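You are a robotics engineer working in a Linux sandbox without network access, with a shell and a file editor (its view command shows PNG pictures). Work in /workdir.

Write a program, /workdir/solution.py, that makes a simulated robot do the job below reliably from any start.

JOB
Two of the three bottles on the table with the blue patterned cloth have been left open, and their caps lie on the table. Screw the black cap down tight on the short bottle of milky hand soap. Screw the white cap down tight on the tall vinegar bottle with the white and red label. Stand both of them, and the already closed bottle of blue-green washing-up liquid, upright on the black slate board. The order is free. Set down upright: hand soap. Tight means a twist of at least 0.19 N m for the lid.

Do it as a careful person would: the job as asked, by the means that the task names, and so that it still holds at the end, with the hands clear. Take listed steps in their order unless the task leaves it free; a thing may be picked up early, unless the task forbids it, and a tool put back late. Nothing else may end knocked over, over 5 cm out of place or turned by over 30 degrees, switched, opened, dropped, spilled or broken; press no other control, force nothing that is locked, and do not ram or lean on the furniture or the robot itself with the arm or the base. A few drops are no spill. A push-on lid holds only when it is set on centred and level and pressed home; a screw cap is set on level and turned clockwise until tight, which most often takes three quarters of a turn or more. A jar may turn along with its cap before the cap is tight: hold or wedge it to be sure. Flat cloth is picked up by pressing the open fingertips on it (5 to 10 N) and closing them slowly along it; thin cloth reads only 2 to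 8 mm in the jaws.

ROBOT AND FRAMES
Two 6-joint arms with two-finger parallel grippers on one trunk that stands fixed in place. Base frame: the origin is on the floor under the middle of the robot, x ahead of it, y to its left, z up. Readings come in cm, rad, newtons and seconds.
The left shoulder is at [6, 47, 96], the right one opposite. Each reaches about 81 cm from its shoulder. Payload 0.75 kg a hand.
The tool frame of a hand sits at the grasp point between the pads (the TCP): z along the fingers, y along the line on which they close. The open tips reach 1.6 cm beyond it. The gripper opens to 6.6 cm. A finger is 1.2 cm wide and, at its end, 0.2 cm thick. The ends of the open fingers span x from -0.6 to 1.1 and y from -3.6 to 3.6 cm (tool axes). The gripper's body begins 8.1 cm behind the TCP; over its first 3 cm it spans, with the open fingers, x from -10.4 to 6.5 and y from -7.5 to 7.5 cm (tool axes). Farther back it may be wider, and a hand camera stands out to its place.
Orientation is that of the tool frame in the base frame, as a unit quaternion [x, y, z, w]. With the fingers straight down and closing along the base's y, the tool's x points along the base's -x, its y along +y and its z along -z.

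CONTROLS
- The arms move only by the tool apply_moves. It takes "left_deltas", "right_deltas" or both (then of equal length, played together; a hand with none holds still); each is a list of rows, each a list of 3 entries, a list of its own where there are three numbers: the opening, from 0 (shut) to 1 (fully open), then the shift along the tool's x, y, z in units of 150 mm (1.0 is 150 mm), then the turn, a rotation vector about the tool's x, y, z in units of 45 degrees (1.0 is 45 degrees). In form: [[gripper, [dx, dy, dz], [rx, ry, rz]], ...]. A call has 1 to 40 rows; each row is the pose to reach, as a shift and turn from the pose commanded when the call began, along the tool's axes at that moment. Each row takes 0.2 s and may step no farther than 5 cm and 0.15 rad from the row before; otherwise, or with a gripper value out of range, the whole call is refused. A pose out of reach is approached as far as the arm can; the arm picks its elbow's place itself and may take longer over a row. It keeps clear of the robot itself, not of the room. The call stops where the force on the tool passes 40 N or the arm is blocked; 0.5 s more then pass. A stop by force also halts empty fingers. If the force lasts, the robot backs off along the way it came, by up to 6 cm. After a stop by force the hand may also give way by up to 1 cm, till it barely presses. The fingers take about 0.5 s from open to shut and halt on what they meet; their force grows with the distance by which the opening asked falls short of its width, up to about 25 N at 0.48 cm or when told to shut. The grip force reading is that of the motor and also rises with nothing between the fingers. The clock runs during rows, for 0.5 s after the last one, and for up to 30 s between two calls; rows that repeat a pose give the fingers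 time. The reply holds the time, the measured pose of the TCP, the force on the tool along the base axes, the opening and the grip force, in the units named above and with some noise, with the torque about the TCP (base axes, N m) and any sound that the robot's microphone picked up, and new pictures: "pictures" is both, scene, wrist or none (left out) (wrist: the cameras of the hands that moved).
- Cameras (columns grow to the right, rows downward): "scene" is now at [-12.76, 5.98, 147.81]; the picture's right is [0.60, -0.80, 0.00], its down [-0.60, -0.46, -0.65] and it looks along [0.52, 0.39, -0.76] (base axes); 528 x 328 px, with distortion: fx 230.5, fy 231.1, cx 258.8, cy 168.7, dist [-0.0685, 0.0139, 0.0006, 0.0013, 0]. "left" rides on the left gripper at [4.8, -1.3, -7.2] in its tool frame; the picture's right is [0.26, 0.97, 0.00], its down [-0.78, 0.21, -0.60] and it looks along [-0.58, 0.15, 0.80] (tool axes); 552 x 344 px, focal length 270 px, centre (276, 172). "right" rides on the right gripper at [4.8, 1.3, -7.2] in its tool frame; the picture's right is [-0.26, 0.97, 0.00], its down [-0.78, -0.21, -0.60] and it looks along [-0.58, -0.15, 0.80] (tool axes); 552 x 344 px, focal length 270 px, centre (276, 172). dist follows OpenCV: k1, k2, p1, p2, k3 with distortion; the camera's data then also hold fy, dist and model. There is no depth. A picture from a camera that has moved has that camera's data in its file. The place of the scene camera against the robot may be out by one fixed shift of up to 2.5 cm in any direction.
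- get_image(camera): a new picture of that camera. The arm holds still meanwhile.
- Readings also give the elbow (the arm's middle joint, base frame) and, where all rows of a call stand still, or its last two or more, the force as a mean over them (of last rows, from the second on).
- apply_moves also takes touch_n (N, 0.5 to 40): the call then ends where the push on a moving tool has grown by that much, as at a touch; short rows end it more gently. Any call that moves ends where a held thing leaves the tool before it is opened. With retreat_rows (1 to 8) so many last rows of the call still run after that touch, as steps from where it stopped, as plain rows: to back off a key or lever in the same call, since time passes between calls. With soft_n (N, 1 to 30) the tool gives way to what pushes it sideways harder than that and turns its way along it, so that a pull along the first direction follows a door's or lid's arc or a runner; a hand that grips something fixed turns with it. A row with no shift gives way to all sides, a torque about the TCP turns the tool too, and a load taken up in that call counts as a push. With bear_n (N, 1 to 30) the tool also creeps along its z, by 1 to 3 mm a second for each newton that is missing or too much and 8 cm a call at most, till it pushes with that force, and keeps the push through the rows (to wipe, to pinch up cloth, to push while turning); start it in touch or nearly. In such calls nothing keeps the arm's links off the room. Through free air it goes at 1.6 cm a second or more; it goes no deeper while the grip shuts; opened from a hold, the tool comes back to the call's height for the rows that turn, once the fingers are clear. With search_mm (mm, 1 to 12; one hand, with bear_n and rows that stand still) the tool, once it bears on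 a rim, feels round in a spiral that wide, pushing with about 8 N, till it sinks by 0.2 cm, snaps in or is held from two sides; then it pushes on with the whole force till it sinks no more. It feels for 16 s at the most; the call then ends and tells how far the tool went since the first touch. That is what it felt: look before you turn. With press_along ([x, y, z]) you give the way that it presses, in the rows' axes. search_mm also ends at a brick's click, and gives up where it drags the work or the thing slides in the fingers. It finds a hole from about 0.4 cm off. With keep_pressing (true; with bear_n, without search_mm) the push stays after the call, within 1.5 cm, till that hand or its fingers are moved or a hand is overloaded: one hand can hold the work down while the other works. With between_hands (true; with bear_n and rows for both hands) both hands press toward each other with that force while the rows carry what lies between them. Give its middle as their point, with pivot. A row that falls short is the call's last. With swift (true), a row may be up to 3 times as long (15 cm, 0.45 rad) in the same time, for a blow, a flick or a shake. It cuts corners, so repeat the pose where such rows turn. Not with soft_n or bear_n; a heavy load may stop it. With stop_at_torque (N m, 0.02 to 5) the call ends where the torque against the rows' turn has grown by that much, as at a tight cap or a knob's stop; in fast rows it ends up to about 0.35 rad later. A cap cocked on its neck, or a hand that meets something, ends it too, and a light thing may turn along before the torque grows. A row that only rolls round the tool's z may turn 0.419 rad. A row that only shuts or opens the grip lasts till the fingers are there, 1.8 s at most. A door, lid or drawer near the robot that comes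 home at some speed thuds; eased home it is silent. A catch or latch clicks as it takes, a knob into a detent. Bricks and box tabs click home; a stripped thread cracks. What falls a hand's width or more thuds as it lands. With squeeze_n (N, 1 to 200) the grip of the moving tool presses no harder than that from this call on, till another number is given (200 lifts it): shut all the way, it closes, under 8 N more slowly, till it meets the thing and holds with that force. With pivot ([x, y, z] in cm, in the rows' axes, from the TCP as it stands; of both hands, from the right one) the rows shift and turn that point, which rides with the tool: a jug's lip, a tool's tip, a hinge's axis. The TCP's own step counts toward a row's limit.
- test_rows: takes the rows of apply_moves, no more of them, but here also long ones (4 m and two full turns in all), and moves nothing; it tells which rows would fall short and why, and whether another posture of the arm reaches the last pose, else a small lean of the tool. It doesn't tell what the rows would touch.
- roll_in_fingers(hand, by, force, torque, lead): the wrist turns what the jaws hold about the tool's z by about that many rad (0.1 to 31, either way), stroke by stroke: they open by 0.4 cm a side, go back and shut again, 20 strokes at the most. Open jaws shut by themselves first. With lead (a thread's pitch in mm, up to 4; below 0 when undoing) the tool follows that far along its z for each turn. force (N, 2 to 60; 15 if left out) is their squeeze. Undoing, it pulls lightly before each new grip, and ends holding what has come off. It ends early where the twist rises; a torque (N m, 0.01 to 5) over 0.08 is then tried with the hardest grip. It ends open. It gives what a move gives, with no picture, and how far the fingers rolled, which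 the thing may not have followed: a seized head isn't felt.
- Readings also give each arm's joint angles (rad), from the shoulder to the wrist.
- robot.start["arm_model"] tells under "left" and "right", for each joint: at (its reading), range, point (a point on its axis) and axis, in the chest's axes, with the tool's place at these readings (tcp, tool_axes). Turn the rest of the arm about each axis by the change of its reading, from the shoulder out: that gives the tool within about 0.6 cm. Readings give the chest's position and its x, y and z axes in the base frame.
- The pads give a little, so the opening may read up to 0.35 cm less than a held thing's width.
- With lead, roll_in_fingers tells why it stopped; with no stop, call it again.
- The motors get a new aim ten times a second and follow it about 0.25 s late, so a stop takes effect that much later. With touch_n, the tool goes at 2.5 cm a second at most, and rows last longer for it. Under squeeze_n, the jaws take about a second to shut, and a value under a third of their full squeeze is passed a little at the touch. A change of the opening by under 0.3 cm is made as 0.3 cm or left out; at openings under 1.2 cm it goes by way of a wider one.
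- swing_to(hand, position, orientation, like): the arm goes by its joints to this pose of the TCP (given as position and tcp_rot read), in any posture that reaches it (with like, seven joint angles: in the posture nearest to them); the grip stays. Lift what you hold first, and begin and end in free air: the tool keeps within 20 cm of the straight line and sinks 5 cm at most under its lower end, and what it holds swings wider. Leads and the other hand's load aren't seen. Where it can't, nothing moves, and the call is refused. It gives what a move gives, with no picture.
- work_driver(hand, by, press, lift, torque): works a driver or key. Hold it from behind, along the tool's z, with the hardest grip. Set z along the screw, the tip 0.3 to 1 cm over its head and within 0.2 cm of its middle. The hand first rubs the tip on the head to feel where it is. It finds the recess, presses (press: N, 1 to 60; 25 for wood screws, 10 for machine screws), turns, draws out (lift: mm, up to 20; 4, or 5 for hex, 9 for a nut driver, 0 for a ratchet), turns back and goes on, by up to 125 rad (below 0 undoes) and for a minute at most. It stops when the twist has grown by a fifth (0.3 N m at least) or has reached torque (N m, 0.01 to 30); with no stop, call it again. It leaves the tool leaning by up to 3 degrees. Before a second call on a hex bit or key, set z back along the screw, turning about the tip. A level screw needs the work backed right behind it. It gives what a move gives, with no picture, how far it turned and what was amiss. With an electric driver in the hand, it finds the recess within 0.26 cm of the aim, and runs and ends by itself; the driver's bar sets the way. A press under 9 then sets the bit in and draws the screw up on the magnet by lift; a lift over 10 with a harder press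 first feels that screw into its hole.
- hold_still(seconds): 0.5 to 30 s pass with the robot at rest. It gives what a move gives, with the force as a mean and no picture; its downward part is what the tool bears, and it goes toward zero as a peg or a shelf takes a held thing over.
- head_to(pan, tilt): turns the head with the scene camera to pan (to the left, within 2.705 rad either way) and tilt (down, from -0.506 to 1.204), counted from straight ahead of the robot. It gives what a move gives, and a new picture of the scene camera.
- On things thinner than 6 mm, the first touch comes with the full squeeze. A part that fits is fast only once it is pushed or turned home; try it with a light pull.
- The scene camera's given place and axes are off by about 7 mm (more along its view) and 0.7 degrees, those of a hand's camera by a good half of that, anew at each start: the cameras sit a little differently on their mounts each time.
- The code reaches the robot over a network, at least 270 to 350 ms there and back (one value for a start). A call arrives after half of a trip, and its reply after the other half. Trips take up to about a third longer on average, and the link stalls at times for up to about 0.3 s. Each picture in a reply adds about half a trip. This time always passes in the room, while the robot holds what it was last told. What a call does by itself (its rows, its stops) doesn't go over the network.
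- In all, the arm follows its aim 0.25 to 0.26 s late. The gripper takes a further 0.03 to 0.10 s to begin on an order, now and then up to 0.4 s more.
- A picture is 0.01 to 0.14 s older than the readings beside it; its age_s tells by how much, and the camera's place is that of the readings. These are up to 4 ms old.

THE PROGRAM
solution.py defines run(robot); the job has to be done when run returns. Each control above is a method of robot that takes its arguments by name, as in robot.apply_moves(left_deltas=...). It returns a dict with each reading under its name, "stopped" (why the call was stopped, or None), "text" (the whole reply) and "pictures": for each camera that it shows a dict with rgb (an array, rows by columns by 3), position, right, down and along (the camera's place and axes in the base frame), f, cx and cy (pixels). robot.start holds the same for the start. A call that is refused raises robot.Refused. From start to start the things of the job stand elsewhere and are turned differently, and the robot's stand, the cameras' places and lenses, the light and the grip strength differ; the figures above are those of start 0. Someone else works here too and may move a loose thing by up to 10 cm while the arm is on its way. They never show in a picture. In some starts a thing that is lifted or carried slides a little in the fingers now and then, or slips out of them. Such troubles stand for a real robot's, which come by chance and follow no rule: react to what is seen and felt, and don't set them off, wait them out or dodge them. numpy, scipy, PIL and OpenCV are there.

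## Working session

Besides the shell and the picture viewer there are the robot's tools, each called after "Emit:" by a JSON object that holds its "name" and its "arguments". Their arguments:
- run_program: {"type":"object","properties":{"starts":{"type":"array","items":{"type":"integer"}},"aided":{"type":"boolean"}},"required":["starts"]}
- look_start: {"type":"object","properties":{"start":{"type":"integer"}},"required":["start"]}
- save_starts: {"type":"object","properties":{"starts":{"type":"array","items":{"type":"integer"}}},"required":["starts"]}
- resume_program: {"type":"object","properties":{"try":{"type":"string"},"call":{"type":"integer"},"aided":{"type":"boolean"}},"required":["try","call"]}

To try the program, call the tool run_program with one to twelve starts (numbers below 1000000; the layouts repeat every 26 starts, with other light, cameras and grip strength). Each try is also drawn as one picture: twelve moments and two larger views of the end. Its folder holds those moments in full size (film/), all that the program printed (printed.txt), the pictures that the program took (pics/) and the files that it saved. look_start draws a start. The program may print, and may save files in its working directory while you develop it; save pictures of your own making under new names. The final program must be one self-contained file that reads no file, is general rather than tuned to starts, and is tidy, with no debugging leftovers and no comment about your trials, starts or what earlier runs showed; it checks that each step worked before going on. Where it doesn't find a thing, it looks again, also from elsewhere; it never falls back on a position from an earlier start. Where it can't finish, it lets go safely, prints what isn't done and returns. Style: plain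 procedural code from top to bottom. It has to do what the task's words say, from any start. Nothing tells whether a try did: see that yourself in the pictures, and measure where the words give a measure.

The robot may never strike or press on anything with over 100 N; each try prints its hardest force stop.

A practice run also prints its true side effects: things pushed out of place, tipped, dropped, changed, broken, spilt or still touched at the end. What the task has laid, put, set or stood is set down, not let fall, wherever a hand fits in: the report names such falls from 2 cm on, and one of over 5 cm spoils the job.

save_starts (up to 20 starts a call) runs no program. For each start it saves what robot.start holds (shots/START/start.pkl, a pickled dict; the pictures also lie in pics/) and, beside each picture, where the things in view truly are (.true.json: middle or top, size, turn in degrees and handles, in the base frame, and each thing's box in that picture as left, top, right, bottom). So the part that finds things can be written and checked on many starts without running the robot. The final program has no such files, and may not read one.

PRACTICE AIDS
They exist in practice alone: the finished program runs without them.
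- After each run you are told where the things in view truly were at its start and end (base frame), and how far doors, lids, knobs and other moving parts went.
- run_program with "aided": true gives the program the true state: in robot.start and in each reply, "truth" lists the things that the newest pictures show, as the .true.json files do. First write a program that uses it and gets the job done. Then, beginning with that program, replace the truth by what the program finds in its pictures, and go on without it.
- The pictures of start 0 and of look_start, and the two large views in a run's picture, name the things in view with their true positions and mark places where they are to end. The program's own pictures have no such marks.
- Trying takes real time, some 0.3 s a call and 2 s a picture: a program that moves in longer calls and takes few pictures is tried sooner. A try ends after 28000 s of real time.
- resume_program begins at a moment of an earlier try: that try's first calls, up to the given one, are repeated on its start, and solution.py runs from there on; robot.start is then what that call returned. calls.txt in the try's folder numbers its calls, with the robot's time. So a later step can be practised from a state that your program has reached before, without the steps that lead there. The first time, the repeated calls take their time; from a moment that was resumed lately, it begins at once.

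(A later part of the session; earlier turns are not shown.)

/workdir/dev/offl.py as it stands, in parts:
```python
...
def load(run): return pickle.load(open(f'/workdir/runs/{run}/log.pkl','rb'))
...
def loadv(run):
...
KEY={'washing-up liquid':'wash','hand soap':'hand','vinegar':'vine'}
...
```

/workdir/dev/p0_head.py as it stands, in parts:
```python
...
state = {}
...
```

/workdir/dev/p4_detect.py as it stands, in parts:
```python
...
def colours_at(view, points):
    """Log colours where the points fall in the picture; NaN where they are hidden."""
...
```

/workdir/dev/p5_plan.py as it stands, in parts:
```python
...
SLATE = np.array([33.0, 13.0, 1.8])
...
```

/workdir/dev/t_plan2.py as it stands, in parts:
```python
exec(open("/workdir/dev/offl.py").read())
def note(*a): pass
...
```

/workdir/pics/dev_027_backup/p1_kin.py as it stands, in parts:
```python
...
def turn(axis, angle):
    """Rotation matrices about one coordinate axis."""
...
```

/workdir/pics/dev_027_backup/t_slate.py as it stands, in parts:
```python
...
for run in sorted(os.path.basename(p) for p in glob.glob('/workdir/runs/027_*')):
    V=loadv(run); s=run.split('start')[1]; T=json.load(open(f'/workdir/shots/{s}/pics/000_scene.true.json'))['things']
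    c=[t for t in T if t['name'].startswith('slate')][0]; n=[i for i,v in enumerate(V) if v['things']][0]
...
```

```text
[155 420s] confirm vinegar [ 0.33 -1.15  0.  ] 0.59 1 [ 0.2  -0.52  0.  ] 0.59 
[157 424s] gripped vinegar 4.79 [ 0.01  0.37 14.11] 
== checkpoint 157 held
[159 427s] held cap [ 0.14 -0.05 -0.03 -0.03] 0.68 
[159 427s] top vinegar [ 0.08 -0.02  0.13 -0.  ] 0.58 
[163 433s]   descended [-0.01  0.06  0.06] 
[164 437s] set vinegar [ 0.27 -0.12 -0.05]  
[165 440s] set vinegar [ 0.56 -0.07 -0.07]  
[166 442s] set vinegar [0.88 0.1  0.79]  
[169 447s] top vinegar [ 0.37 -0.02  0.46  0.  ] 0.60 
[169 447s] cap on neck vinegar  
[173 453s]   descended [-0.01 -0.08 -0.2 ] 
[174 454s] regripped vinegar 2.79 
   [175] stopped: stopped in row 34 (right hand): the torque grew by the amount asked; the commanded pose is now the measured one
[178 469s] tighten [0.33 0.33 0.62] 2.79 
[178 469s] turned vinegar 4.80 True [-0.52  0.09 27.01]  
== checkpoint 182 step
[184 485s] move vinegar left 0.30 [ 36.43 -14.45  -0.7 ] [51.43  6.55 -0.17] 11.58 
[186 496s] confirm vinegar [ 0.49 -0.39  0.  ] 0.62 2 [ 0.51 -0.46  0.  ] 0.61 
[188 500s] confirm vinegar [ 0.34 -0.19  0.  ] 0.56 2 [ 0.21 -0.12  0.  ] 0.60 
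[190 504s] gripped vinegar 2.04 [ 0.06 -0.14 22.61] 
[193 510s] carry vinegar 2.00 [ 0.09 -0.05  0.66] 
[194 513s] carry vinegar 2.00 [-0.15  0.03  0.42] 
[196 516s]   descended [0.13 0.   0.09] 
[197 519s] down vinegar [ 0.15 -0.07  0.79] 2.00 
[200 524s] confirm vinegar [-0.7   0.37  0.  ] 0.60 2 [-0.49  0.4   0.  ] 0.62 
== checkpoint 200 step
[233 632s] slate [62.5  7.5] 1.50 0.55 
[233 632s]    before [0.54] 
[233 632s] found hand soap [59.66  7.7  76.83] 0.52 3.10 
[233 632s] found vinegar [50.44  6.73 76.83] 0.54 1.44 
[233 632s] found washing-up liquid [68.35  7.34 76.83] 0.38 2.54 
Done.
real 1441 [(180, 1242), (53, 132)]

start 42: the program ran to its end; ended at 635 s after 234 calls; force stops 0; side effects: none; picture: runs/032_start42/film.png
truly, at the start (base frame, cm): washing-up liquid bottle middle [37.3, 7.3, 84.8], turned -84.0 degrees; slate board middle [59.0, 5.0, 75.8], turned 0.0 degrees; hand soap bottle middle [37.0, 19.0, 82.8], turned 0.0 degrees; vinegar cleaner bottle middle [32.8, -1.7, 88.3], turned 14.0 degrees; lid middle [37.3, 7.3, 94.2], turned -84.0 degrees; lid middle [27.0, -12.0, 75.7], turned 0.0 degrees; lid middle [27.0, 22.0, 75.7], turned 0.0 degrees
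truly, at the end (base frame, cm): washing-up liquid bottle middle [65.8, 5.7, 86.6], turned -4.0 degrees; slate board middle [59.0, 5.0, 75.8], turned 0.0 degrees; hand soap bottle middle [56.4, 5.5, 84.6], turned -12.0 degrees; vinegar cleaner bottle middle [48.3, 5.2, 90.1], turned 12.0 degrees
nfirm hand soap [-0.26  0.15  0.  ] 0.76 2 [-0.25  0.13  0.  ] 0.75 
[133 370s] gripped hand soap 2.58 [ 0.1   0.03 15.29] 
[135 374s] carry hand soap 2.58 [-0.21 -0.04  0.13] 
[136 377s] carry hand soap 2.58 [-0.03 -0.12 -0.19] 
[137 379s] carry hand soap 2.58 [ 0.13  0.03 -0.02] 
[139 381s]   descended [-0.03 -0.07  0.01] 
[140 384s] down hand soap [-0.03 -0.13 -0.09] 2.58 
[143 389s] confirm hand soap [-0.42  0.18  0.  ] 0.83 2 [-0.42  0.18  0.  ] 0.88 
== checkpoint 143 step
[144 396s] work cost vinegar 6.40 None 
[144 396s] cap vinegar right 
[146 404s] confirm white cap [ 0.07 -0.14 -0.  ] 1.00 1 [ 0.07 -0.14 -0.  ] 1.00 
[151 412s]   descended [-0.   -0.01 -0.04] 
[152 413s] gripped white cap 2.80 [0.05 0.08 1.83] 
[156 430s] confirm vinegar [ 0.79 -1.38  0.  ] 0.73 1 [ 0.6  -1.23  0.  ] 0.77 
[158 433s] confirm vinegar [ 0.72 -1.39  0.  ] 0.74 1 [ 0.53 -1.22  0.  ] 0.73 
[160 437s] gripped vinegar 4.80 [-0.29  0.17 14.09] 
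== checkpoint 160 held
[162 440s] held cap [ 0.02 -0.04  0.17 -0.01] 0.63 
[162 440s] top vinegar [-0.09 -0.    0.16 -0.  ] 0.57 
[166 446s]   descended [-0.02 -0.01  0.03] 
[167 449s] set vinegar [0.37 0.1  0.51]  
[168 452s] set vinegar [0.85 0.07 0.71]  
[171 457s] top vinegar [0.5  0.02 0.37 0.  ] 0.48 
[171 457s] cap on neck vinegar  
[175 463s]   descended [ 0.06 -0.14  0.2 ] 
[176 464s] regripped vinegar 2.78 
   [177] stopped: stopped in row 34 (right hand): the torque grew by the amount asked; the commanded pose is now the measured one
[180 476s] tighten [0.37 0.48 0.6 ] 2.80 
[180 476s] turned vinegar 4.83 True [-0.21  0.12 27.33]  
== checkpoint 184 step
[186 494s] move vinegar right 0.30 [ 36.75 -15.23   1.4 ] [48.75  4.27  1.4 ] 10.15 
[188 503s] confirm vinegar [-0.48  0.33  0.  ] 0.64 2 [-0.49  0.36 -0.  ] 0.63 
[190 506s] confirm vinegar [-0.41  0.14  0.  ] 0.88 2 [-0.42  0.13  0.  ] 0.88 
[192 510s] gripped vinegar 2.24 [ 0.07 -0.01 22.73] 
[194 515s] carry vinegar 2.20 [-0.06 -0.15 -0.  ] 
[195 517s] carry vinegar 2.20 [ 0.19  0.14 -0.29] 
[197 520s]   descended [-0.09 -0.01  0.13] 
[198 523s] down vinegar [-0.09  0.01 -0.08] 2.20 
[201 528s] confirm vinegar [0.15 0.31 0.  ] 0.64 2 [0.15 0.31 0.  ] 0.64 
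== checkpoint 201 step
[234 635s] slate [59.5  5. ] 0.00 0.52 
[234 635s]    before [0.51] 
[234 635s] found hand soap [56.71  5.18 76.85] 0.44 3.12 
[234 635s] found vinegar [48.94  5.07 76.85] 0.55 2.94 
[234 635s] found washing-up liquid [66.13  5.15 76.85] 0.28 2.55 
Done.
real 1922 [(180, 1665), (54, 161)]

start 43: the program ran to its end; ended at 699 s after 249 calls; force stops 0; side effects: none; picture: runs/032_start43/film.png
truly, at the start (base frame, cm): washing-up liquid bottle middle [37.2, 0.5, 84.8], turned -95.0 degrees; slate board middle [59.0, 0.0, 75.8], turned 0.0 degrees; hand soap bottle middle [37.0, 14.0, 82.8], turned 0.0 degrees; vinegar cleaner bottle middle [28.5, -7.6, 88.3], turned -144.0 degrees; lid middle [37.2, 0.5, 94.2], turned -95.0 degrees; lid middle [27.0, 17.0, 75.7], turned 0.0 degrees; lid middle [27.0, -17.0, 75.7], turned 0.0 degrees
truly, at the end (base frame, cm): washing-up liquid bottle middle [64.3, 1.8, 86.6], turned -75.0 degrees; slate board middle [59.0, 0.0, 75.8], turned 0.0 degrees; hand soap bottle middle [55.1, -1.4, 84.6], turned -3.0 degrees; vinegar cleaner bottle middle [47.4, 1.6, 90.1], turned -144.0 degrees
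0.02] 2.11 
[144 423s] confirm vinegar [ 0.1  -0.09  0.  ] 0.98 2 [ 0.13 -0.1   0.  ] 0.96 
== checkpoint 144 step
[145 428s] work cost vinegar 5.88 None 
[145 428s] cap vinegar right 
[147 433s] confirm white cap [-0.04  0.05  0.  ] 1.00 1 [-0.04  0.05  0.  ] 1.00 
[152 440s]   descended [ 0.06  0.15 -0.  ] 
[153 442s] gripped white cap 2.85 [0.03 0.11 1.8 ] 
[158 460s] confirm vinegar [ 0.08 -0.12  0.  ] 0.77 1 [ 0.08 -0.12  0.  ] 0.77 
[160 463s] confirm vinegar [-0.07 -0.26  0.  ] 0.86 1 [-0.07 -0.26  0.  ] 0.84 
[162 467s] gripped vinegar 4.80 [ 0.1   0.28 14.01] 
== checkpoint 162 held
[164 470s] held cap [-0.16 -0.07  0.04  0.  ] 0.67 
[164 470s] top vinegar [-0.36  0.02  0.05 -0.  ] 0.63 
[168 476s]   descended [-0.02  0.05  0.11] 
[169 479s] set vinegar [ 0.5   0.2  -0.25]  
[170 482s] set vinegar [ 0.82  0.28 -0.27]  
[171 485s] set vinegar [1.32 0.38 0.03]  
[172 488s] set vinegar [1.04 0.35 0.09]  
[175 493s] held cap [-0.39 -0.06  0.2   0.27] 0.70 
[175 493s] top vinegar [ 0.26 -0.18  0.01  0.  ] 0.63 
[179 499s]   descended [0.05 0.05 0.12] 
[180 502s] set vinegar [0.02 0.06 0.03]  
[181 505s] set vinegar [-0.14  0.1   0.76]  
[184 509s] top vinegar [-0.01 -0.09  0.16  0.  ] 0.52 
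[184 509s] cap on neck vinegar  
[188 516s]   descended [-0.01  0.09 -0.02] 
[189 517s] regripped vinegar 2.81 
   [190] stopped: stopped in row 34 (right hand): the torque grew by the amount asked; the commanded pose is now the measured one
[193 529s] tighten [0.28 0.45 0.65] 2.81 
[193 529s] turned vinegar 4.81 True [-0.05  0.22 26.93]  
== checkpoint 197 step
[199 544s] move vinegar right 0.30 [23.88 -6.33  1.4 ] [46.38  1.17  1.4 ] 14.36 
[201 554s] confirm vinegar [ 0.14  0.1  -0.  ] 0.74 2 [ 0.15  0.09 -0.  ] 0.74 
[203 557s] confirm vinegar [ 0.04  0.08 -0.  ] 0.81 2 [ 0.04  0.1  -0.  ] 0.81 
[205 561s] gripped vinegar 2.15 [-0.27  0.12 22.92] 
[208 567s] carry vinegar 2.15 [-0.16  0.25  0.31] 
[209 570s] carry vinegar 2.15 [ 0.14 -0.08 -0.07] 
[210 571s] carry vinegar 2.15 [-0.12 -0.05 -0.05] 
[212 574s]   descended [0.28 0.1  0.43] 
[213 577s] down vinegar [0.38 0.11 0.13] 2.15 
[216 582s] confirm vinegar [0.51 0.2  0.  ] 0.72 2 [0.53 0.18 0.  ] 0.72 
== checkpoint 216 step
[249 699s] slate [59.  1.] 0.00 0.55 
[249 699s]    before [0.55] 
[249 699s] found hand soap [54.73 -1.14 76.87] 0.47 1.66 
[249 699s] found vinegar [47.37  2.03 76.87] 0.51 2.37 
[249 699s] found washing-up liquid [64.28  2.05 76.87] 0.35 1.15 
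Done.
real 1511 [(194, 1290), (55, 136)]

start 44: the program ran to its end; ended at 646 s after 238 calls; force stops 0; side effects: none; picture: runs/032_start44/film.png
truly, at the start (base frame, cm): washing-up liquid bottle middle [31.4, 1.9, 84.8], turned 55.0 degrees; slate board middle [59.5, -1.5, 75.8], turned -5.0 degrees; hand soap bottle middle [37.0, 14.0, 82.8], turned 0.0 degrees; vinegar cleaner bottle middle [36.9, -9.0, 88.3], turned 39.0 degrees; lid middle [31.4, 1.9, 94.2], turned 55.0 degrees; lid middle [27.0, 17.0, 75.7], turned 0.0 degrees; lid middle [27.0, -17.0, 75.7], turned 0.0 degrees
truly, at the end (base frame, cm): washing-up liquid bottle middle [63.6, 0.2, 86.6], turned 85.0 degrees; slate board middle [59.5, -1.5, 75.8], turned -5.0 degrees; hand soap bottle middle [55.6, -1.4, 84.6], turned 0.0 degrees; vinegar cleaner bottle middle [48.6, 1.7, 90.1], turned 37.0 degrees
[ 0.02 -0.1   0.  ] 0.81 2 [ 0.03 -0.1   0.  ] 0.81 
[132 379s] confirm vinegar [0.11 0.01 0.  ] 0.82 2 [0.11 0.01 0.  ] 0.82 
[134 383s] gripped vinegar 2.10 [ 0.04 -0.15 22.75] 
[137 390s] carry vinegar 2.10 [ 0.21 -0.21  0.8 ] 
[138 391s] carry vinegar 2.10 [-0.04  0.06  0.15] 
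[140 394s]   descended [ 0.08 -0.07  0.  ] 
[141 397s] down vinegar [ 0.16 -0.15 -0.03] 2.10 
[144 403s] confirm vinegar [ 0.17 -0.26  0.  ] 0.75 2 [ 0.17 -0.26  0.  ] 0.73 
== checkpoint 144 step
[145 409s] work cost vinegar 5.30 None 
[145 409s] cap vinegar right 
[147 414s] confirm white cap [-0.06  0.02  0.  ] 1.00 1 [-0.06  0.02  0.  ] 1.00 
[152 422s]   descended [-0.07 -0.12 -0.12] 
[153 423s] gripped white cap 2.86 [0.09 0.   1.7 ] 
[158 442s] confirm vinegar [ 0.11 -0.32  0.  ] 0.76 1 [ 0.1  -0.32  0.  ] 0.77 
[160 445s] confirm vinegar [-0.   -0.51  0.  ] 0.69 1 [ 0.  -0.5  0. ] 0.70 
[162 449s] gripped vinegar 4.82 [ 0.37  0.17 14.1 ] 
== checkpoint 162 held
[164 451s] held cap [ 0.11 -0.05  0.24 -0.01] 0.69 
[164 451s] top vinegar [-0.01 -0.18  0.04 -0.  ] 0.61 
[168 458s]   descended [-0.04  0.01  0.09] 
[169 461s] set vinegar [0.28 0.06 0.66]  
[172 465s] top vinegar [0.13 0.06 0.19 0.  ] 0.53 
[172 465s] cap on neck vinegar  
[176 471s]   descended [ 0.05  0.   -0.03] 
[177 472s] regripped vinegar 2.86 
   [178] stopped: stopped in row 34 (right hand): the torque grew by the amount asked; the commanded pose is now the measured one
[183 487s] tighten [0.34 0.5  0.36 0.48 0.56] 2.81 
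[183 487s] turned vinegar 5.04 True [-0.36 -0.09 27.16]  
== checkpoint 187 step
[189 502s] move vinegar right 0.30 [24.71 -6.12  1.4 ] [47.21  1.38  1.4 ] 13.77 
[191 512s] confirm vinegar [0.04 0.04 0.  ] 0.67 2 [0.04 0.04 0.  ] 0.67 
[193 515s] confirm vinegar [ 0.05 -0.1   0.  ] 0.82 2 [ 0.05 -0.1   0.  ] 0.82 
[195 520s] gripped vinegar 2.11 [-0.07  0.13 22.94] 
[198 525s] carry vinegar 2.11 [-0.17  0.    0.08] 
[199 528s] carry vinegar 2.11 [ 0.17 -0.06 -0.06] 
[200 529s] carry vinegar 2.11 [-0.17  0.15 -0.04] 
[202 532s]   descended [0.27 0.06 0.66] 
[203 534s] down vinegar [0.36 0.1  0.16] 2.11 
[206 541s] confirm vinegar [0.57 0.74 0.  ] 0.63 2 [ 0.57  0.75 -0.  ] 0.61 
== checkpoint 206 step
[238 646s] slate [59.  -0.5] -4.50 0.51 
[238 646s]    before [0.51] 
[238 646s] found hand soap [54.87 -1.2  76.85] 0.44 2.28 
[238 646s] found vinegar [48.07  1.89 76.85] 0.51 2.47 
[238 646s] found washing-up liquid [62.97  0.37 76.85] 0.25 1.52 
Done.
real 1377 [(184, 1159), (54, 129)]

start 45: the program ran to its end; ended at 653 s after 237 calls; force stops 0; side effects: none; picture: runs/032_start45/film.png
truly, at the start (base frame, cm): washing-up liquid bottle middle [29.3, -3.6, 84.8], turned 49.0 degrees; slate board middle [59.0, 0.0, 75.8], turned 0.0 degrees; hand soap bottle middle [37.0, 14.0, 82.8], turned 0.0 degrees; vinegar cleaner bottle middle [37.0, -14.0, 88.3], turned 0.0 degrees; lid middle [29.3, -3.6, 94.2], turned 49.0 degrees; lid middle [27.0, 17.0, 75.7], turned 0.0 degrees; lid middle [27.0, -17.0, 75.7], turned 0.0 degrees
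truly, at the end (base frame, cm): washing-up liquid bottle middle [62.6, 1.1, 86.6], turned 88.0 degrees; slate board middle [59.0, 0.0, 75.8], turned 0.0 degrees; hand soap bottle middle [54.1, -0.9, 84.6], turned 11.0 degrees; vinegar cleaner bottle middle [46.4, 2.1, 90.1], turned -2.0 degrees
.19  0.  ] 0.45 2 [-0.12  0.19  0.  ] 0.45 
[133 391s] confirm vinegar [-0.1   0.12  0.  ] 0.46 2 [-0.1   0.13  0.  ] 0.48 
[135 395s] gripped vinegar 2.13 [-0.    0.15 22.76] 
[137 400s] carry vinegar 2.13 [ 0.35 -0.2   0.13] 
[138 401s] carry vinegar 2.13 [-0.05  0.11  0.14] 
[140 404s]   descended [ 0.02 -0.02 -0.04] 
[141 407s] down vinegar [ 0.04  0.03 -0.02] 2.13 
[144 413s] confirm vinegar [ 0.03 -0.03  0.  ] 0.77 2 [ 0.03 -0.02  0.  ] 0.77 
== checkpoint 144 step
[145 421s] work cost vinegar 4.32 None 
[145 421s] cap vinegar right 
[147 426s] confirm white cap [-0.07  0.01 -0.  ] 1.00 1 [-0.07  0.01 -0.  ] 1.00 
[152 433s]   descended [-0.09 -0.12 -0.08] 
[153 435s] gripped white cap 2.81 [-0.08 -0.09  1.73] 
[158 454s] confirm vinegar [-0.05 -0.25  0.  ] 0.86 1 [-0.05 -0.25  0.  ] 0.86 
[160 456s] confirm vinegar [-0.07 -0.27  0.  ] 0.81 1 [-0.07 -0.27  0.  ] 0.81 
[162 461s] gripped vinegar 4.81 [ 0.4   0.16 14.23] 
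== checkpoint 162 held
[164 463s] held cap [ 0.02 -0.04  0.11 -0.01] 0.71 
[164 463s] top vinegar [ 0.13 -0.1   0.15  0.  ] 0.68 
[168 470s]   descended [ 0.03 -0.01  0.16] 
[169 473s] set vinegar [0.41 0.05 0.77]  
[172 478s] top vinegar [0.2  0.11 0.25 0.  ] 0.57 
[172 478s] cap on neck vinegar  
[176 484s]   descended [ 0.03  0.06 -0.02] 
[177 485s] regripped vinegar 2.78 
   [178] stopped: stopped in row 34 (right hand): the torque grew by the amount asked; the commanded pose is now the measured one
[181 499s] tighten [0.3  0.34 0.62] 2.81 
[181 499s] turned vinegar 4.79 True [-0.28  0.13 27.1 ]  
== checkpoint 185 step
[187 514s] move vinegar left 0.30 [23.76 -5.47 -1.75] [46.26  2.03 -1.75] 17.83 
[189 524s] confirm vinegar [ 0.05  0.1  -0.  ] 0.88 2 [ 0.05  0.11 -0.  ] 0.88 
[191 527s] confirm vinegar [0.05 0.4  0.  ] 0.77 2 [ 0.06  0.48 -0.  ] 0.78 
[193 531s] gripped vinegar 2.13 [-0.07 -0.07 23.  ] 
[196 537s] carry vinegar 2.13 [-0.15  0.1   0.69] 
[197 540s] carry vinegar 2.13 [ 0.01 -0.06 -0.12] 
[198 541s] carry vinegar 2.13 [ 0.04  0.   -0.04] 
[200 544s]   descended [ 0.01 -0.06 -0.1 ] 
[201 546s] down vinegar [-0.07 -0.11  0.21] 2.13 
[204 552s] confirm vinegar [-0.08 -0.22 -0.  ] 0.91 2 [-0.08 -0.24 -0.  ] 0.94 
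== checkpoint 204 step
[237 653s] slate [59.  0.] 0.00 0.61 
[237 653s]    before [0.61] 
[237 653s] found hand soap [53.84 -1.37 76.87] 0.51 1.93 
[237 653s] found vinegar [46.33  1.7  76.87] 0.58 1.33 
[237 653s] found washing-up liquid [62.59  0.45 76.87] 0.31 2.25 
Done.
real 1190 [(183, 999), (54, 113)]

start 46: the program ran to its end; ended at 673 s after 237 calls; force stops 0; side effects: none; picture: runs/032_start46/film.png
truly, at the start (base frame, cm): washing-up liquid bottle middle [33.8, -19.2, 84.8], turned 162.0 degrees; slate board middle [67.4, -10.6, 75.8], turned 2.0 degrees; hand soap bottle middle [42.0, 4.0, 82.8], turned 0.0 degrees; vinegar cleaner bottle middle [42.0, -24.0, 88.3], turned 0.0 degrees; lid middle [33.8, -19.2, 94.2], turned 162.0 degrees; lid middle [32.0, -27.0, 75.7], turned 0.0 degrees
truly, at the end (base frame, cm): washing-up liquid bottle middle [70.0, -10.5, 86.6], turned 150.0 degrees; slate board middle [67.4, -10.6, 75.8], turned 2.0 degrees; hand soap bottle middle [61.8, -12.3, 84.6], turned -40.0 degrees; vinegar cleaner bottle middle [54.6, -6.5, 90.1], turned -10.0 degrees
ar right 0.30 [ 41.58 -23.65  -0.35] [ 32.58 -13.15  -0.35] 4.79 
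[133 394s] confirm vinegar [-0.26  0.01  0.  ] 0.55 2 [-0.26  0.01  0.  ] 0.57 
[135 397s] confirm vinegar [-0.16 -0.01  0.  ] 0.58 2 [-0.15  0.    0.  ] 0.59 
[137 402s] gripped vinegar 2.11 [ 0.01 -0.14 22.64] 
[140 408s] carry vinegar 2.11 [0.08 0.   0.25] 
[142 411s]   descended [-0.05  0.05 -0.06] 
[143 414s] down vinegar [ 0.01  0.08 -0.13] 2.11 
[146 419s] confirm vinegar [0.03 0.36 0.  ] 0.78 2 [0.01 0.35 0.  ] 0.80 
== checkpoint 146 step
[147 426s] work cost vinegar 0.00 None 
[147 426s] cap vinegar right 
[149 430s] confirm white cap [-0.05 -0.03  0.  ] 1.00 1 [-0.05 -0.03  0.  ] 1.00 
[154 438s]   descended [ 0.02 -0.07  0.01] 
[155 440s] gripped white cap 2.84 [-0.04 -0.02  1.84] 
[159 456s] confirm vinegar [0.02 0.29 0.  ] 0.85 1 [0.03 0.3  0.  ] 0.88 
[161 459s] confirm vinegar [0.12 0.33 0.  ] 0.67 1 [0.12 0.33 0.  ] 0.67 
[163 463s] gripped vinegar 4.69 [ 0.18  0.21 14.22] 
== checkpoint 163 held
[165 466s] held cap [-0.04 -0.04  0.1   0.03] 0.64 
[165 466s] top vinegar [ 0.15  0.22 -0.06  0.  ] 0.62 
[169 472s]   descended [-0.04  0.01  0.15] 
[170 476s] set vinegar [0.59 0.11 0.64]  
[173 480s] top vinegar [ 0.39 -0.03  0.33  0.  ] 0.53 
[173 480s] cap on neck vinegar  
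[177 486s]   descended [0.03 0.01 0.11] 
[178 488s] regripped vinegar 2.81 
   [179] stopped: stopped in row 34 (right hand): the torque grew by the amount asked; the commanded pose is now the measured one
[184 505s] tighten [0.27 0.27 0.35 0.44 0.5 ] 2.81 
[184 505s] turned vinegar 4.98 True [-0.47  0.32 27.24]  
== checkpoint 188 step
[190 521s] move vinegar right 0.30 [ 33.13 -12.9    0.  ] [54.13 -6.9   0.  ] 24.64 
[192 532s] confirm vinegar [-0.1   0.42  0.  ] 0.54 2 [-0.07  0.43  0.  ] 0.54 
[194 535s] confirm vinegar [-0.07  0.47  0.  ] 0.64 2 [-0.07  0.48  0.  ] 0.67 
[196 540s] gripped vinegar 2.08 [-0.03  0.01 22.48] 
[198 544s] carry vinegar 2.08 [-0.15  0.01 -0.02] 
[199 547s] carry vinegar 2.08 [0.09 0.19 0.03] 
[201 550s]   descended [-0.01  0.02  0.11] 
[202 553s] down vinegar [ 0.03  0.12 -0.3 ] 2.08 
[205 558s] confirm vinegar [0.22 0.54 0.  ] 0.51 2 [-1.46  0.42  0.  ] 0.56 
== checkpoint 205 step
[237 673s] slate [ 67. -10.] 3.00 0.54 
[237 673s]    before [0.52] 
[237 673s] found hand soap [ 61.22 -11.91  76.87] 0.45 1.39 
[237 673s] found vinegar [54.18 -6.08 76.87] 0.58 0.08 
[237 673s] found washing-up liquid [ 69.6  -10.11  76.87] 0.24 2.59 
Done.
real 1593 [(183, 1349), (54, 139)]

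start 47: the program ran to its end; ended at 632 s after 235 calls; force stops 0; side effects: none; picture: runs/032_start47/film.png
truly, at the start (base frame, cm): washing-up liquid bottle middle [30.0, 8.6, 84.8], turned -159.0 degrees; slate board middle [63.0, 9.4, 75.8], turned -176.0 degrees; hand soap bottle middle [42.0, 24.0, 82.8], turned 0.0 degrees; vinegar cleaner bottle middle [34.5, 0.6, 88.3], turned -112.0 degrees; lid middle [30.0, 8.6, 94.2], turned -159.0 degrees; lid middle [32.0, 27.0, 75.7], turned 0.0 degrees; lid middle [32.0, -7.0, 75.7], turned 0.0 degrees
truly, at the end (base frame, cm): washing-up liquid bottle middle [70.7, 10.5, 86.6], turned -119.0 degrees; slate board middle [63.0, 9.4, 75.8], turned -176.0 degrees; hand soap bottle middle [61.7, 9.4, 84.6], turned 13.0 degrees; vinegar cleaner bottle middle [52.9, 9.3, 90.1], turned -120.0 degrees
0.13  0.22  0.  ] 0.69 
[131 364s] gripped hand soap 2.59 [-0.02 -0.06 15.49] 
[133 369s] carry hand soap 2.59 [-0.2  -0.25  0.08] 
[134 371s] carry hand soap 2.59 [-0.07 -0.03 -0.14] 
[135 373s] carry hand soap 2.59 [ 0.04 -0.11  0.03] 
[137 376s]   descended [0.11 0.13 0.02] 
[138 378s] down hand soap [ 0.16 -0.    0.1 ] 2.59 
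[141 383s] confirm hand soap [-0.06  0.12  0.  ] 0.68 2 [-0.06  0.12  0.  ] 0.68 
== checkpoint 141 step
[142 390s] work cost vinegar 4.07 None 
[142 390s] cap vinegar right 
[144 396s] confirm white cap [-0.07 -0.08  0.  ] 1.00 1 [-0.09 -0.07  0.  ] 1.00 
[149 403s]   descended [ 0.05  0.01 -0.02] 
[150 405s] gripped white cap 2.78 [0.05 0.01 1.81] 
[155 423s] confirm vinegar [-0.22 -0.02  0.  ] 0.88 1 [-0.21 -0.02  0.  ] 0.87 
[157 426s] confirm vinegar [-0.12 -0.01  0.  ] 0.91 1 [-0.1  0.   0. ] 0.91 
[159 430s] gripped vinegar 4.86 [ 0.27  0.3  14.14] 
== checkpoint 159 held
[161 432s] held cap [ 0.1  -0.06  0.01 -0.01] 0.70 
[161 432s] top vinegar [ 0.04 -0.16  0.1   0.  ] 0.56 
[165 439s]   descended [-0.12  0.06 -0.12] 
[166 442s] set vinegar [ 0.19 -0.09 -0.13]  
[167 445s] set vinegar [ 0.44 -0.01  0.64]  
[170 449s] top vinegar [ 0.01  0.11  0.19 -0.  ] 0.52 
[170 449s] cap on neck vinegar  
[174 455s]   descended [ 0.15 -0.03  0.07] 
[175 456s] regripped vinegar 2.81 
   [176] stopped: stopped in row 34 (right hand): the torque grew by the amount asked; the commanded pose is now the measured one
[179 468s] tighten [0.37 0.34 0.54] 2.81 
[179 468s] turned vinegar 4.87 True [-0.14  0.07 27.25]  
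== checkpoint 183 step
[185 483s] move vinegar left 0.30 [22.8  -6.75 -1.57] [52.8   9.75 -1.57] 11.38 
[187 493s] confirm vinegar [0.08 0.29 0.  ] 0.94 2 [0.06 0.26 0.  ] 0.95 
[189 496s] confirm vinegar [0.15 0.29 0.  ] 0.97 2 [0.16 0.29 0.  ] 0.98 
[191 500s] gripped vinegar 2.05 [ 0.1  -0.15 22.8 ] 
[194 506s] carry vinegar 2.05 [-0.19 -0.14  0.6 ] 
[195 509s] carry vinegar 2.05 [ 0.04 -0.05 -0.18] 
[196 512s] carry vinegar 2.05 [-0.1  -0.06 -0.04] 
[198 514s]   descended [ 0.16  0.01 -0.08] 
[199 517s] down vinegar [ 0.29 -0.16  0.52] 2.05 
[202 522s] confirm vinegar [-0.13  0.29  0.  ] 0.99 2 [-0.12  0.3   0.  ] 0.98 
== checkpoint 202 step
[235 632s] slate [63.  10.5] 4.50 0.52 
[235 632s]    before [0.51] 
[235 632s] found hand soap [61.74 10.09 76.72] 0.43 2.53 
[235 632s] found vinegar [53.   10.03 76.72] 0.51 3.46 
[235 632s] found washing-up liquid [70.38 11.22 76.72] 0.28 2.38 
Done.
real 1845 [(182, 1571), (53, 150)]

start 50: the program ran to its end; ended at 640 s after 238 calls; force stops 0; side effects: none; picture: runs/032_start50/film.png
truly, at the start (base frame, cm): washing-up liquid bottle middle [30.6, 6.4, 84.8], turned -15.0 degrees; slate board middle [59.0, 5.0, 75.8], turned 0.0 degrees; hand soap bottle middle [37.0, 19.0, 82.8], turned 0.0 degrees; vinegar cleaner bottle middle [28.6, -6.1, 88.3], turned 81.0 degrees; lid middle [30.6, 6.4, 94.2], turned -15.0 degrees; lid middle [27.0, 22.0, 75.7], turned 0.0 degrees; lid middle [27.0, -12.0, 75.7], turned 0.0 degrees
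truly, at the end (base frame, cm): washing-up liquid bottle middle [67.0, 6.4, 86.6], turned 5.0 degrees; slate board middle [59.0, 5.0, 75.8], turned 0.0 degrees; hand soap bottle middle [56.9, 5.4, 84.6], turned 25.0 degrees; vinegar cleaner bottle middle [48.5, 5.4, 90.1], turned 71.0 degrees
371s] confirm vinegar [-0.22  0.04  0.  ] 0.66 2 [-0.23  0.04  0.  ] 0.67 
[133 374s] confirm vinegar [-0.28  0.08  0.  ] 0.61 2 [-0.26  0.07  0.  ] 0.59 
[135 379s] gripped vinegar 2.11 [ 0.2   0.04 22.54] 
[138 384s] carry vinegar 2.11 [-0.05  0.37  0.46] 
[139 386s] carry vinegar 2.11 [ 0.08 -0.07 -0.01] 
[141 389s]   descended [-0.02 -0.05 -0.15] 
[142 391s] down vinegar [ 0.03  0.12 -0.24] 2.11 
[145 397s] confirm vinegar [-0.4   0.03  0.  ] 0.51 2 [-0.42  0.03  0.  ] 0.51 
== checkpoint 145 step
[146 404s] work cost vinegar 7.74 None 
[146 404s] cap vinegar right 
[148 412s] confirm white cap [ 0.15 -0.13  0.  ] 1.00 1 [ 0.15 -0.13  0.  ] 1.00 
[153 419s]   descended [ 0.04  0.06 -0.04] 
[154 421s] gripped white cap 2.82 [0.05 0.05 1.77] 
[158 438s] confirm vinegar [ 1.19 -0.8  -0.  ] 0.66 1 [ 0.48 -0.27  0.  ] 0.67 
[160 440s] confirm vinegar [ 0.63 -0.63  0.  ] 0.52 1 [ 3.67 -5.33  0.  ] 0.73 
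[162 444s] gripped vinegar 4.76 [-0.16  0.12 14.25] 
== checkpoint 162 held
[164 447s] held cap [ 0.04 -0.03  0.16 -0.01] 0.64 
[164 447s] top vinegar [-0.01 -0.02 -0.07 -0.  ] 0.55 
[168 453s]   descended [-0.03 -0.04  0.12] 
[169 456s] set vinegar [0.43 0.08 0.82]  
[172 460s] top vinegar [ 0.51 -0.03  0.49  0.  ] 0.57 
[172 460s] cap on neck vinegar  
[176 466s]   descended [-0.1  -0.02 -0.24] 
[177 468s] regripped vinegar 2.81 
   [178] stopped: stopped in row 36 (right hand): the torque grew by the amount asked; the commanded pose is now the measured one
[183 482s] tighten [0.25 0.35 0.37 0.44 0.21] 2.79 
[183 482s] turned vinegar 5.29 True [-0.53  0.33 26.91]  
== checkpoint 187 step
[189 501s] move vinegar right 0.30 [ 37.14 -15.24   1.4 ] [49.14  4.26  1.4 ] 9.07 
[191 510s] confirm vinegar [-0.6   0.81 -0.  ] 0.64 2 [-0.62  0.81  0.  ] 0.64 
[193 513s] confirm vinegar [-0.57  0.7  -0.  ] 0.85 2 [-0.57  0.69  0.  ] 0.85 
[195 517s] gripped vinegar 2.37 [ 0.1  -0.04 22.7 ] 
[198 523s] carry vinegar 2.37 [ 0.08 -0.1   0.22] 
[199 526s] carry vinegar 2.37 [-0.13  0.28 -0.09] 
[201 528s]   descended [ 0.11 -0.08 -0.08] 
[202 531s] down vinegar [ 0.18 -0.08 -0.14] 2.35 
[205 537s] confirm vinegar [-0.29  0.44  0.  ] 0.71 2 [-0.29  0.43  0.  ] 0.72 
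== checkpoint 205 step
[238 639s] slate [59.5  5. ] 0.00 0.53 
[238 639s]    before [0.52] 
[238 639s] found hand soap [57.36  4.98 76.83] 0.46 3.28 
[238 639s] found vinegar [49.14  5.26 76.83] 0.52 3.14 
[238 639s] found washing-up liquid [67.4   5.76 76.83] 0.36 1.94 
Done.
real 1559 [(184, 1304), (54, 131)]

start 51: the program ran to its end; ended at 636 s after 240 calls; force stops 0; side effects: none; picture: runs/032_start51/film.png
truly, at the start (base frame, cm): washing-up liquid bottle middle [31.6, -19.3, 84.8], turned 130.0 degrees; slate board middle [68.8, -17.8, 75.8], turned 173.0 degrees; hand soap bottle middle [41.8, -14.3, 82.8], turned 171.0 degrees; vinegar cleaner bottle middle [45.0, -23.0, 88.3], turned 98.0 degrees; lid middle [31.6, -19.3, 94.2], turned 130.0 degrees; lid middle [37.0, -32.0, 75.7], turned 0.0 degrees
truly, at the end (base frame, cm): washing-up liquid bottle middle [72.5, -17.6, 86.6], turned 110.0 degrees; slate board middle [68.8, -17.8, 75.8], turned 173.0 degrees; hand soap bottle middle [64.7, -17.1, 84.6], turned -158.0 degrees; vinegar cleaner bottle middle [57.4, -13.2, 90.1], turned 97.0 degrees
21  0.02  0.  ] 0.64 
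[136 377s] confirm vinegar [-0.2   0.09  0.  ] 0.50 2 [-0.21  0.07  0.  ] 0.57 
[138 381s] gripped vinegar 2.10 [ 0.19  0.07 22.72] 
[141 387s] carry vinegar 2.10 [0.06 0.05 0.41] 
[142 389s] carry vinegar 2.10 [ 0.1  -0.13  0.07] 
[144 392s]   descended [0.04 0.18 0.16] 
[145 394s] down vinegar [ 0.09  0.14 -0.09] 2.10 
[148 399s] confirm vinegar [-0.27  0.07  0.  ] 0.55 2 [-0.25  0.04  0.  ] 0.58 
== checkpoint 148 step
[149 406s] work cost vinegar 0.00 None 
[149 406s] cap vinegar right 
[151 410s] confirm white cap [-0.08 -0.11 -0.  ] 1.00 1 [-0.08 -0.11 -0.  ] 1.00 
[156 418s]   descended [ 0.12 -0.06  0.09] 
[157 419s] gripped white cap 2.78 [ 0.11 -0.13  1.85] 
[161 436s] confirm vinegar [-0.02 -0.31  0.  ] 0.70 1 [-0.01 -0.29  0.  ] 0.69 
[163 438s] confirm vinegar [-0.01 -0.54  0.  ] 0.82 1 [ 0.   -0.52  0.  ] 0.84 
[166 444s] gripped vinegar 4.79 [-0.08  0.24 13.91] 
== checkpoint 166 held
[168 446s] held cap [ 0.1  -0.05  0.06 -0.01] 0.58 
[168 446s] top vinegar [ 0.08 -0.12 -0.01  0.  ] 0.49 
[172 451s]   descended [-0.   -0.05  0.22] 
[173 455s] set vinegar [ 0.22 -0.2   0.76]  
[176 459s] top vinegar [ 0.05  0.22  0.27 -0.  ] 0.50 
[176 459s] cap on neck vinegar  
[180 464s]   descended [0.01 0.02 0.01] 
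[181 466s] regripped vinegar 2.84 
   [182] stopped: stopped in row 34 (right hand): the torque grew by the amount asked; the commanded pose is now the measured one
[186 479s] tighten [0.35 0.38 0.4  0.52] 2.78 
[186 479s] turned vinegar 4.92 True [-0.21  0.21 27.17]  
== checkpoint 190 step
[192 495s] move vinegar right 0.30 [ 32.58 -13.73  -0.17] [ 58.08 -13.73  -0.17] 12.72 
[194 506s] confirm vinegar [-0.08  0.13  0.  ] 0.54 2 [-0.07  0.13  0.  ] 0.54 
[196 509s] confirm vinegar [-0.27  0.14 -0.  ] 0.47 2 [2.9  0.32 0.  ] 0.49 
[198 513s] gripped vinegar 2.09 [-0.01  0.15 22.64] 
[200 517s] carry vinegar 2.09 [-0.08 -0.   -0.15] 
[201 520s] carry vinegar 2.09 [ 0.07  0.15 -0.23] 
[202 522s] carry vinegar 2.09 [-0.1   0.06  0.05] 
[204 524s]   descended [0.16 0.03 0.29] 
[205 527s] down vinegar [-0.03 -0.02 -0.12] 2.08 
[208 532s] confirm vinegar [ 0.28  0.42 -0.  ] 0.50 2 [-2.08  0.75 -0.  ] 0.59 
== checkpoint 208 step
[240 636s] slate [ 70.  -17.5] -6.00 0.49 
[240 636s]    before [0.47] 
[240 636s] found hand soap [ 65.44 -17.32  76.83] 0.39 2.46 
[240 636s] found vinegar [ 58.32 -13.23  76.83] 0.57 1.72 
[240 636s] found washing-up liquid [ 73.2  -17.47  76.83] 0.26 2.68 
Done.
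real 1460 [(186, 1226), (54, 126)]
```

```bash
cd /workdir/dev; grep -E "Trouble|sound|heard" ../runs/032_*/printed.txt; grep -h -E "(gripped|down) wash" ../runs/032_*/printed.txt | cut -d']' -f2- | paste - -; cat > t_edge.py <<'EOF'
exec(open("/workdir/dev/offl.py").read())
def note(*a): pass
def refine(views,slate,width,scale):
    u=np.linspace(-0.9,0.9,16)[:,None]; half=SLATE[:2]/2
    pts=np.vstack([np.c_[u,0*u+s] for s in(-1,1)]+[np.c_[0*u+s,u][::2] for s in(-1,1)])*half
    nrm=np.vstack([np.c_[0*u,0*u+s] for s in(-1,1)]+[np.c_[0*u+s,0*u][::2] for s in(-1,1)])
    T=np.array([[x,y,a] for x in np.arange(-1,1.01,.1) for y in np.arange(-1.2,1.21,.1) for a in np.radians(np.arange(-3,3.1,.5))])
    R=turn(2,slate[1]+T[:,2])[:,:2,:2].swapaxes(1,2); z=np.full((len(T),len(pts),1),state['table']+SLATE[2])
    P=[np.dstack([(slate[0]+T[:,:2])[:,None]+(pts+s*width*nrm)@R,z]) for s in(-1,1)]
    S=0
    for v in views:
        a,b=colours_at(v,P[0]),colours_at(v,P[1])
        S=S+np.nansum(np.tanh(np.linalg.norm(a-b,axis=-1)/scale),1)
    b=T[S.argmax()]; return slate[0]+b[:2],slate[1]+b[2]
E=[]
for run in sorted(os.path.basename(p) for p in glob.glob('/workdir/runs/0[23][278]_*') if os.path.basename(p)[:3] in('027','028','032'))[int(sys.argv[1])::2]:
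    s=int(run.split('start')[1]); s=s if s<40 else s-26
    V=loadv(run); T=json.load(open(f'/workdir/shots/{s}/pics/000_scene.true.json'))['things']
    c=[t for t in T if t['name'].startswith('slate')][0]; n=[i for i,v in enumerate(V) if v['things']][0]
    g=np.mean([V[n]['things'][k][:2]-[t for t in T if t['name'].startswith(KEY[k])][0]['centre'][:2] for k in('hand soap','vinegar')],0)
    s0=V[n]['slate']; row=[]
    for sl in [s0]+[refine(V[:n],s0,w,k) for w,k in((0.15,0.6),(0.25,0.6),(0.15,1.5))]:
        row.append(np.r_[sl[0]-c['centre'][:2]-g,(np.degrees(sl[1])-c['yaw']+90)%180-90])
    E.append(row); print(run,*row,flush=True)
print('mean',*np.mean(E,0)); print('std ',*np.std(E,0))
EOF
(OMP_NUM_THREADS=1 python3 t_edge.py 0 > /tmp/c0.txt 2>&1 & OMP_NUM_THREADS=1 python3 t_edge.py 1 > /tmp/c1.txt 2>&1; wait); cat /tmp/c0.txt; tail -2 /tmp/c1.txt
```

```text
../runs/032_start39/printed.txt:Trouble: the hand soap has slipped out of the left hand.
../runs/032_start39/printed.txt:Trouble: the vinegar is not where it was.
../runs/032_start40/printed.txt:Trouble: the right arm has no free way.
 gripped washing-up liquid 2.51 [ 0.11  0.21 18.3 ] 	 down washing-up liquid [-0.01 -0.04  0.02] 2.51 
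 gripped washing-up liquid 2.51 [-0.05 -0.05 17.97] 	 down washing-up liquid [ 0.21  0.07 -0.32] 2.51 
 gripped washing-up liquid 2.53 [ 0.07 -0.   18.12] 	 down washing-up liquid [ 0.19 -0.06 -0.08] 2.50 
 gripped washing-up liquid 2.54 [ 0.02 -0.09 18.27] 	 down washing-up liquid [ 0.19 -0.11 -0.04] 2.54 
 gripped washing-up liquid 2.52 [ 0.02 -0.09 18.37] 	 down washing-up liquid [ 0.12 -0.04  0.13] 2.52 
 gripped washing-up liquid 2.54 [ 0.09 -0.02 18.4 ] 	 down washing-up liquid [ 0.04 -0.23  0.03] 2.54 
 gripped washing-up liquid 2.60 [-0.09  0.07 18.25] 	 down washing-up liquid [ 0.25  0.01 -0.01] 2.59 
 gripped washing-up liquid 2.54 [ 0.05  0.02 18.26] 	 down washing-up liquid [ 0.18 -0.06 -0.01] 2.54 
 gripped washing-up liquid 2.54 [ 0.1   0.13 18.34] 	 down washing-up liquid [0.08 0.1  0.06] 2.54 
 gripped washing-up liquid 2.48 [ 0.21 -0.03 18.28] 	 down washing-up liquid [ 0.06 -0.2   0.07] 2.48 
 gripped washing-up liquid 2.59 [-0.06 -0.05 18.3 ] 	 down washing-up liquid [ 0.22 -0.12  0.06] 2.57 
 gripped washing-up liquid 2.54 [-0.03 -0.02 18.15] 	 down washing-up liquid [ 0.31  0.12 -0.08] 2.54 
027_start12 [0.5  0.33 0.  ] [-0.5   0.73  0.5 ] [-0.5   0.53  0.5 ] [-0.5   0.73  0.5 ]
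027_start14 [-0.44 -0.1  -1.  ] [-0.14 -0.4  -1.  ] [-0.14 -0.1  -1.5 ] [-0.14 -0.1  -1.  ]
027_start16 [0.05 0.18 0.  ] [-0.25 -0.12 -0.5 ] [-0.65  0.38 -0.5 ] [-0.25  0.18 -0.5 ]
027_start18 [0.06 0.84 0.5 ] [-0.04  0.04  0.5 ] [-0.64  0.84  0.5 ] [0.16 0.64 0.5 ]
027_start20 [ 0.52  0.26 -2.  ] [0.02 0.46 0.  ] [-0.18  0.36  0.  ] [0.02 0.56 0.5 ]
027_start22 [0.3  0.17 0.  ] [-0.3  -0.03 -0.5 ] [-0.2   0.07  0.  ] [-0.2   0.27  0.  ]
028_start26 [0.29 0.73 0.5 ] [0.09 0.03 0.  ] [-0.01  0.23  0.  ] [-0.01  0.03  0.  ]
028_start28 [0.37 0.31 0.  ] [ 0.07 -0.09 -0.5 ] [-0.63  0.41 -0.5 ] [-0.03  0.31 -0.5 ]
028_start30 [ 0.13  0.27 -2.  ] [-0.07 -0.03  0.  ] [-0.17  0.17  1.  ] [-0.07  0.17  1.  ]
028_start32 [ 0.2   0.78 -1.  ] [-0.5   0.08  0.5 ] [-0.6   0.28  2.  ] [-0.5   0.28  1.5 ]
028_start34 [0.29 0.74 1.5 ] [-0.01  0.14 -1.5 ] [-0.21  0.24 -0.5 ] [-0.01  0.34 -0.5 ]
028_start36 [-0.09  0.52  1.  ] [ 0.01  0.42 -0.5 ] [-0.09  0.42 -0.5 ] [-0.09  0.32 -0.5 ]
032_start38 [-0.02  0.4   0.  ] [-0.12  0.6   0.  ] [-0.92  0.5   0.  ] [-0.32  0.6   0.  ]
032_start40 [ 0.09 -0.09  0.5 ] [-0.11 -0.49 -1.  ] [-0.21 -0.39 -2.  ] [-0.11 -0.49 -1.  ]
032_start42 [0.5 0.2 0. ] [-0.4  0.3 -0.5] [-0.5  0.4  0. ] [-0.4  0.3 -0.5]
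032_start44 [0.13 0.82 0.5 ] [-0.57  0.82  0.5 ] [-0.67  0.82  1.  ] [-0.47  0.72  0.5 ]
032_start46 [ 0.53  0.24 -2.  ] [-0.47 -0.06  0.5 ] [-0.47  0.54  0.5 ] [-0.17  0.44  0.  ]
032_start50 [0.47 0.24 0.  ] [-0.53  0.34 -0.5 ] [-0.53  0.34 -0.5 ] [-0.53  0.34  0.  ]
mean [ 0.22  0.38 -0.19] [-0.21  0.15 -0.22] [-0.41  0.34 -0.03] [-0.2   0.31  0.  ]
std  [0.25 0.29 0.99] [0.22 0.35 0.58] [0.25 0.28 0.89] [0.2  0.29 0.65]
mean [ 0.18  0.58 -0.17] [-0.18  0.36  0.25] [-0.26  0.39  0.19] [-0.25  0.43  0.33]
std  [0.19 0.27 0.5 ] [0.24 0.24 0.56] [0.25 0.19 0.5 ] [0.28 0.22 0.53]
```

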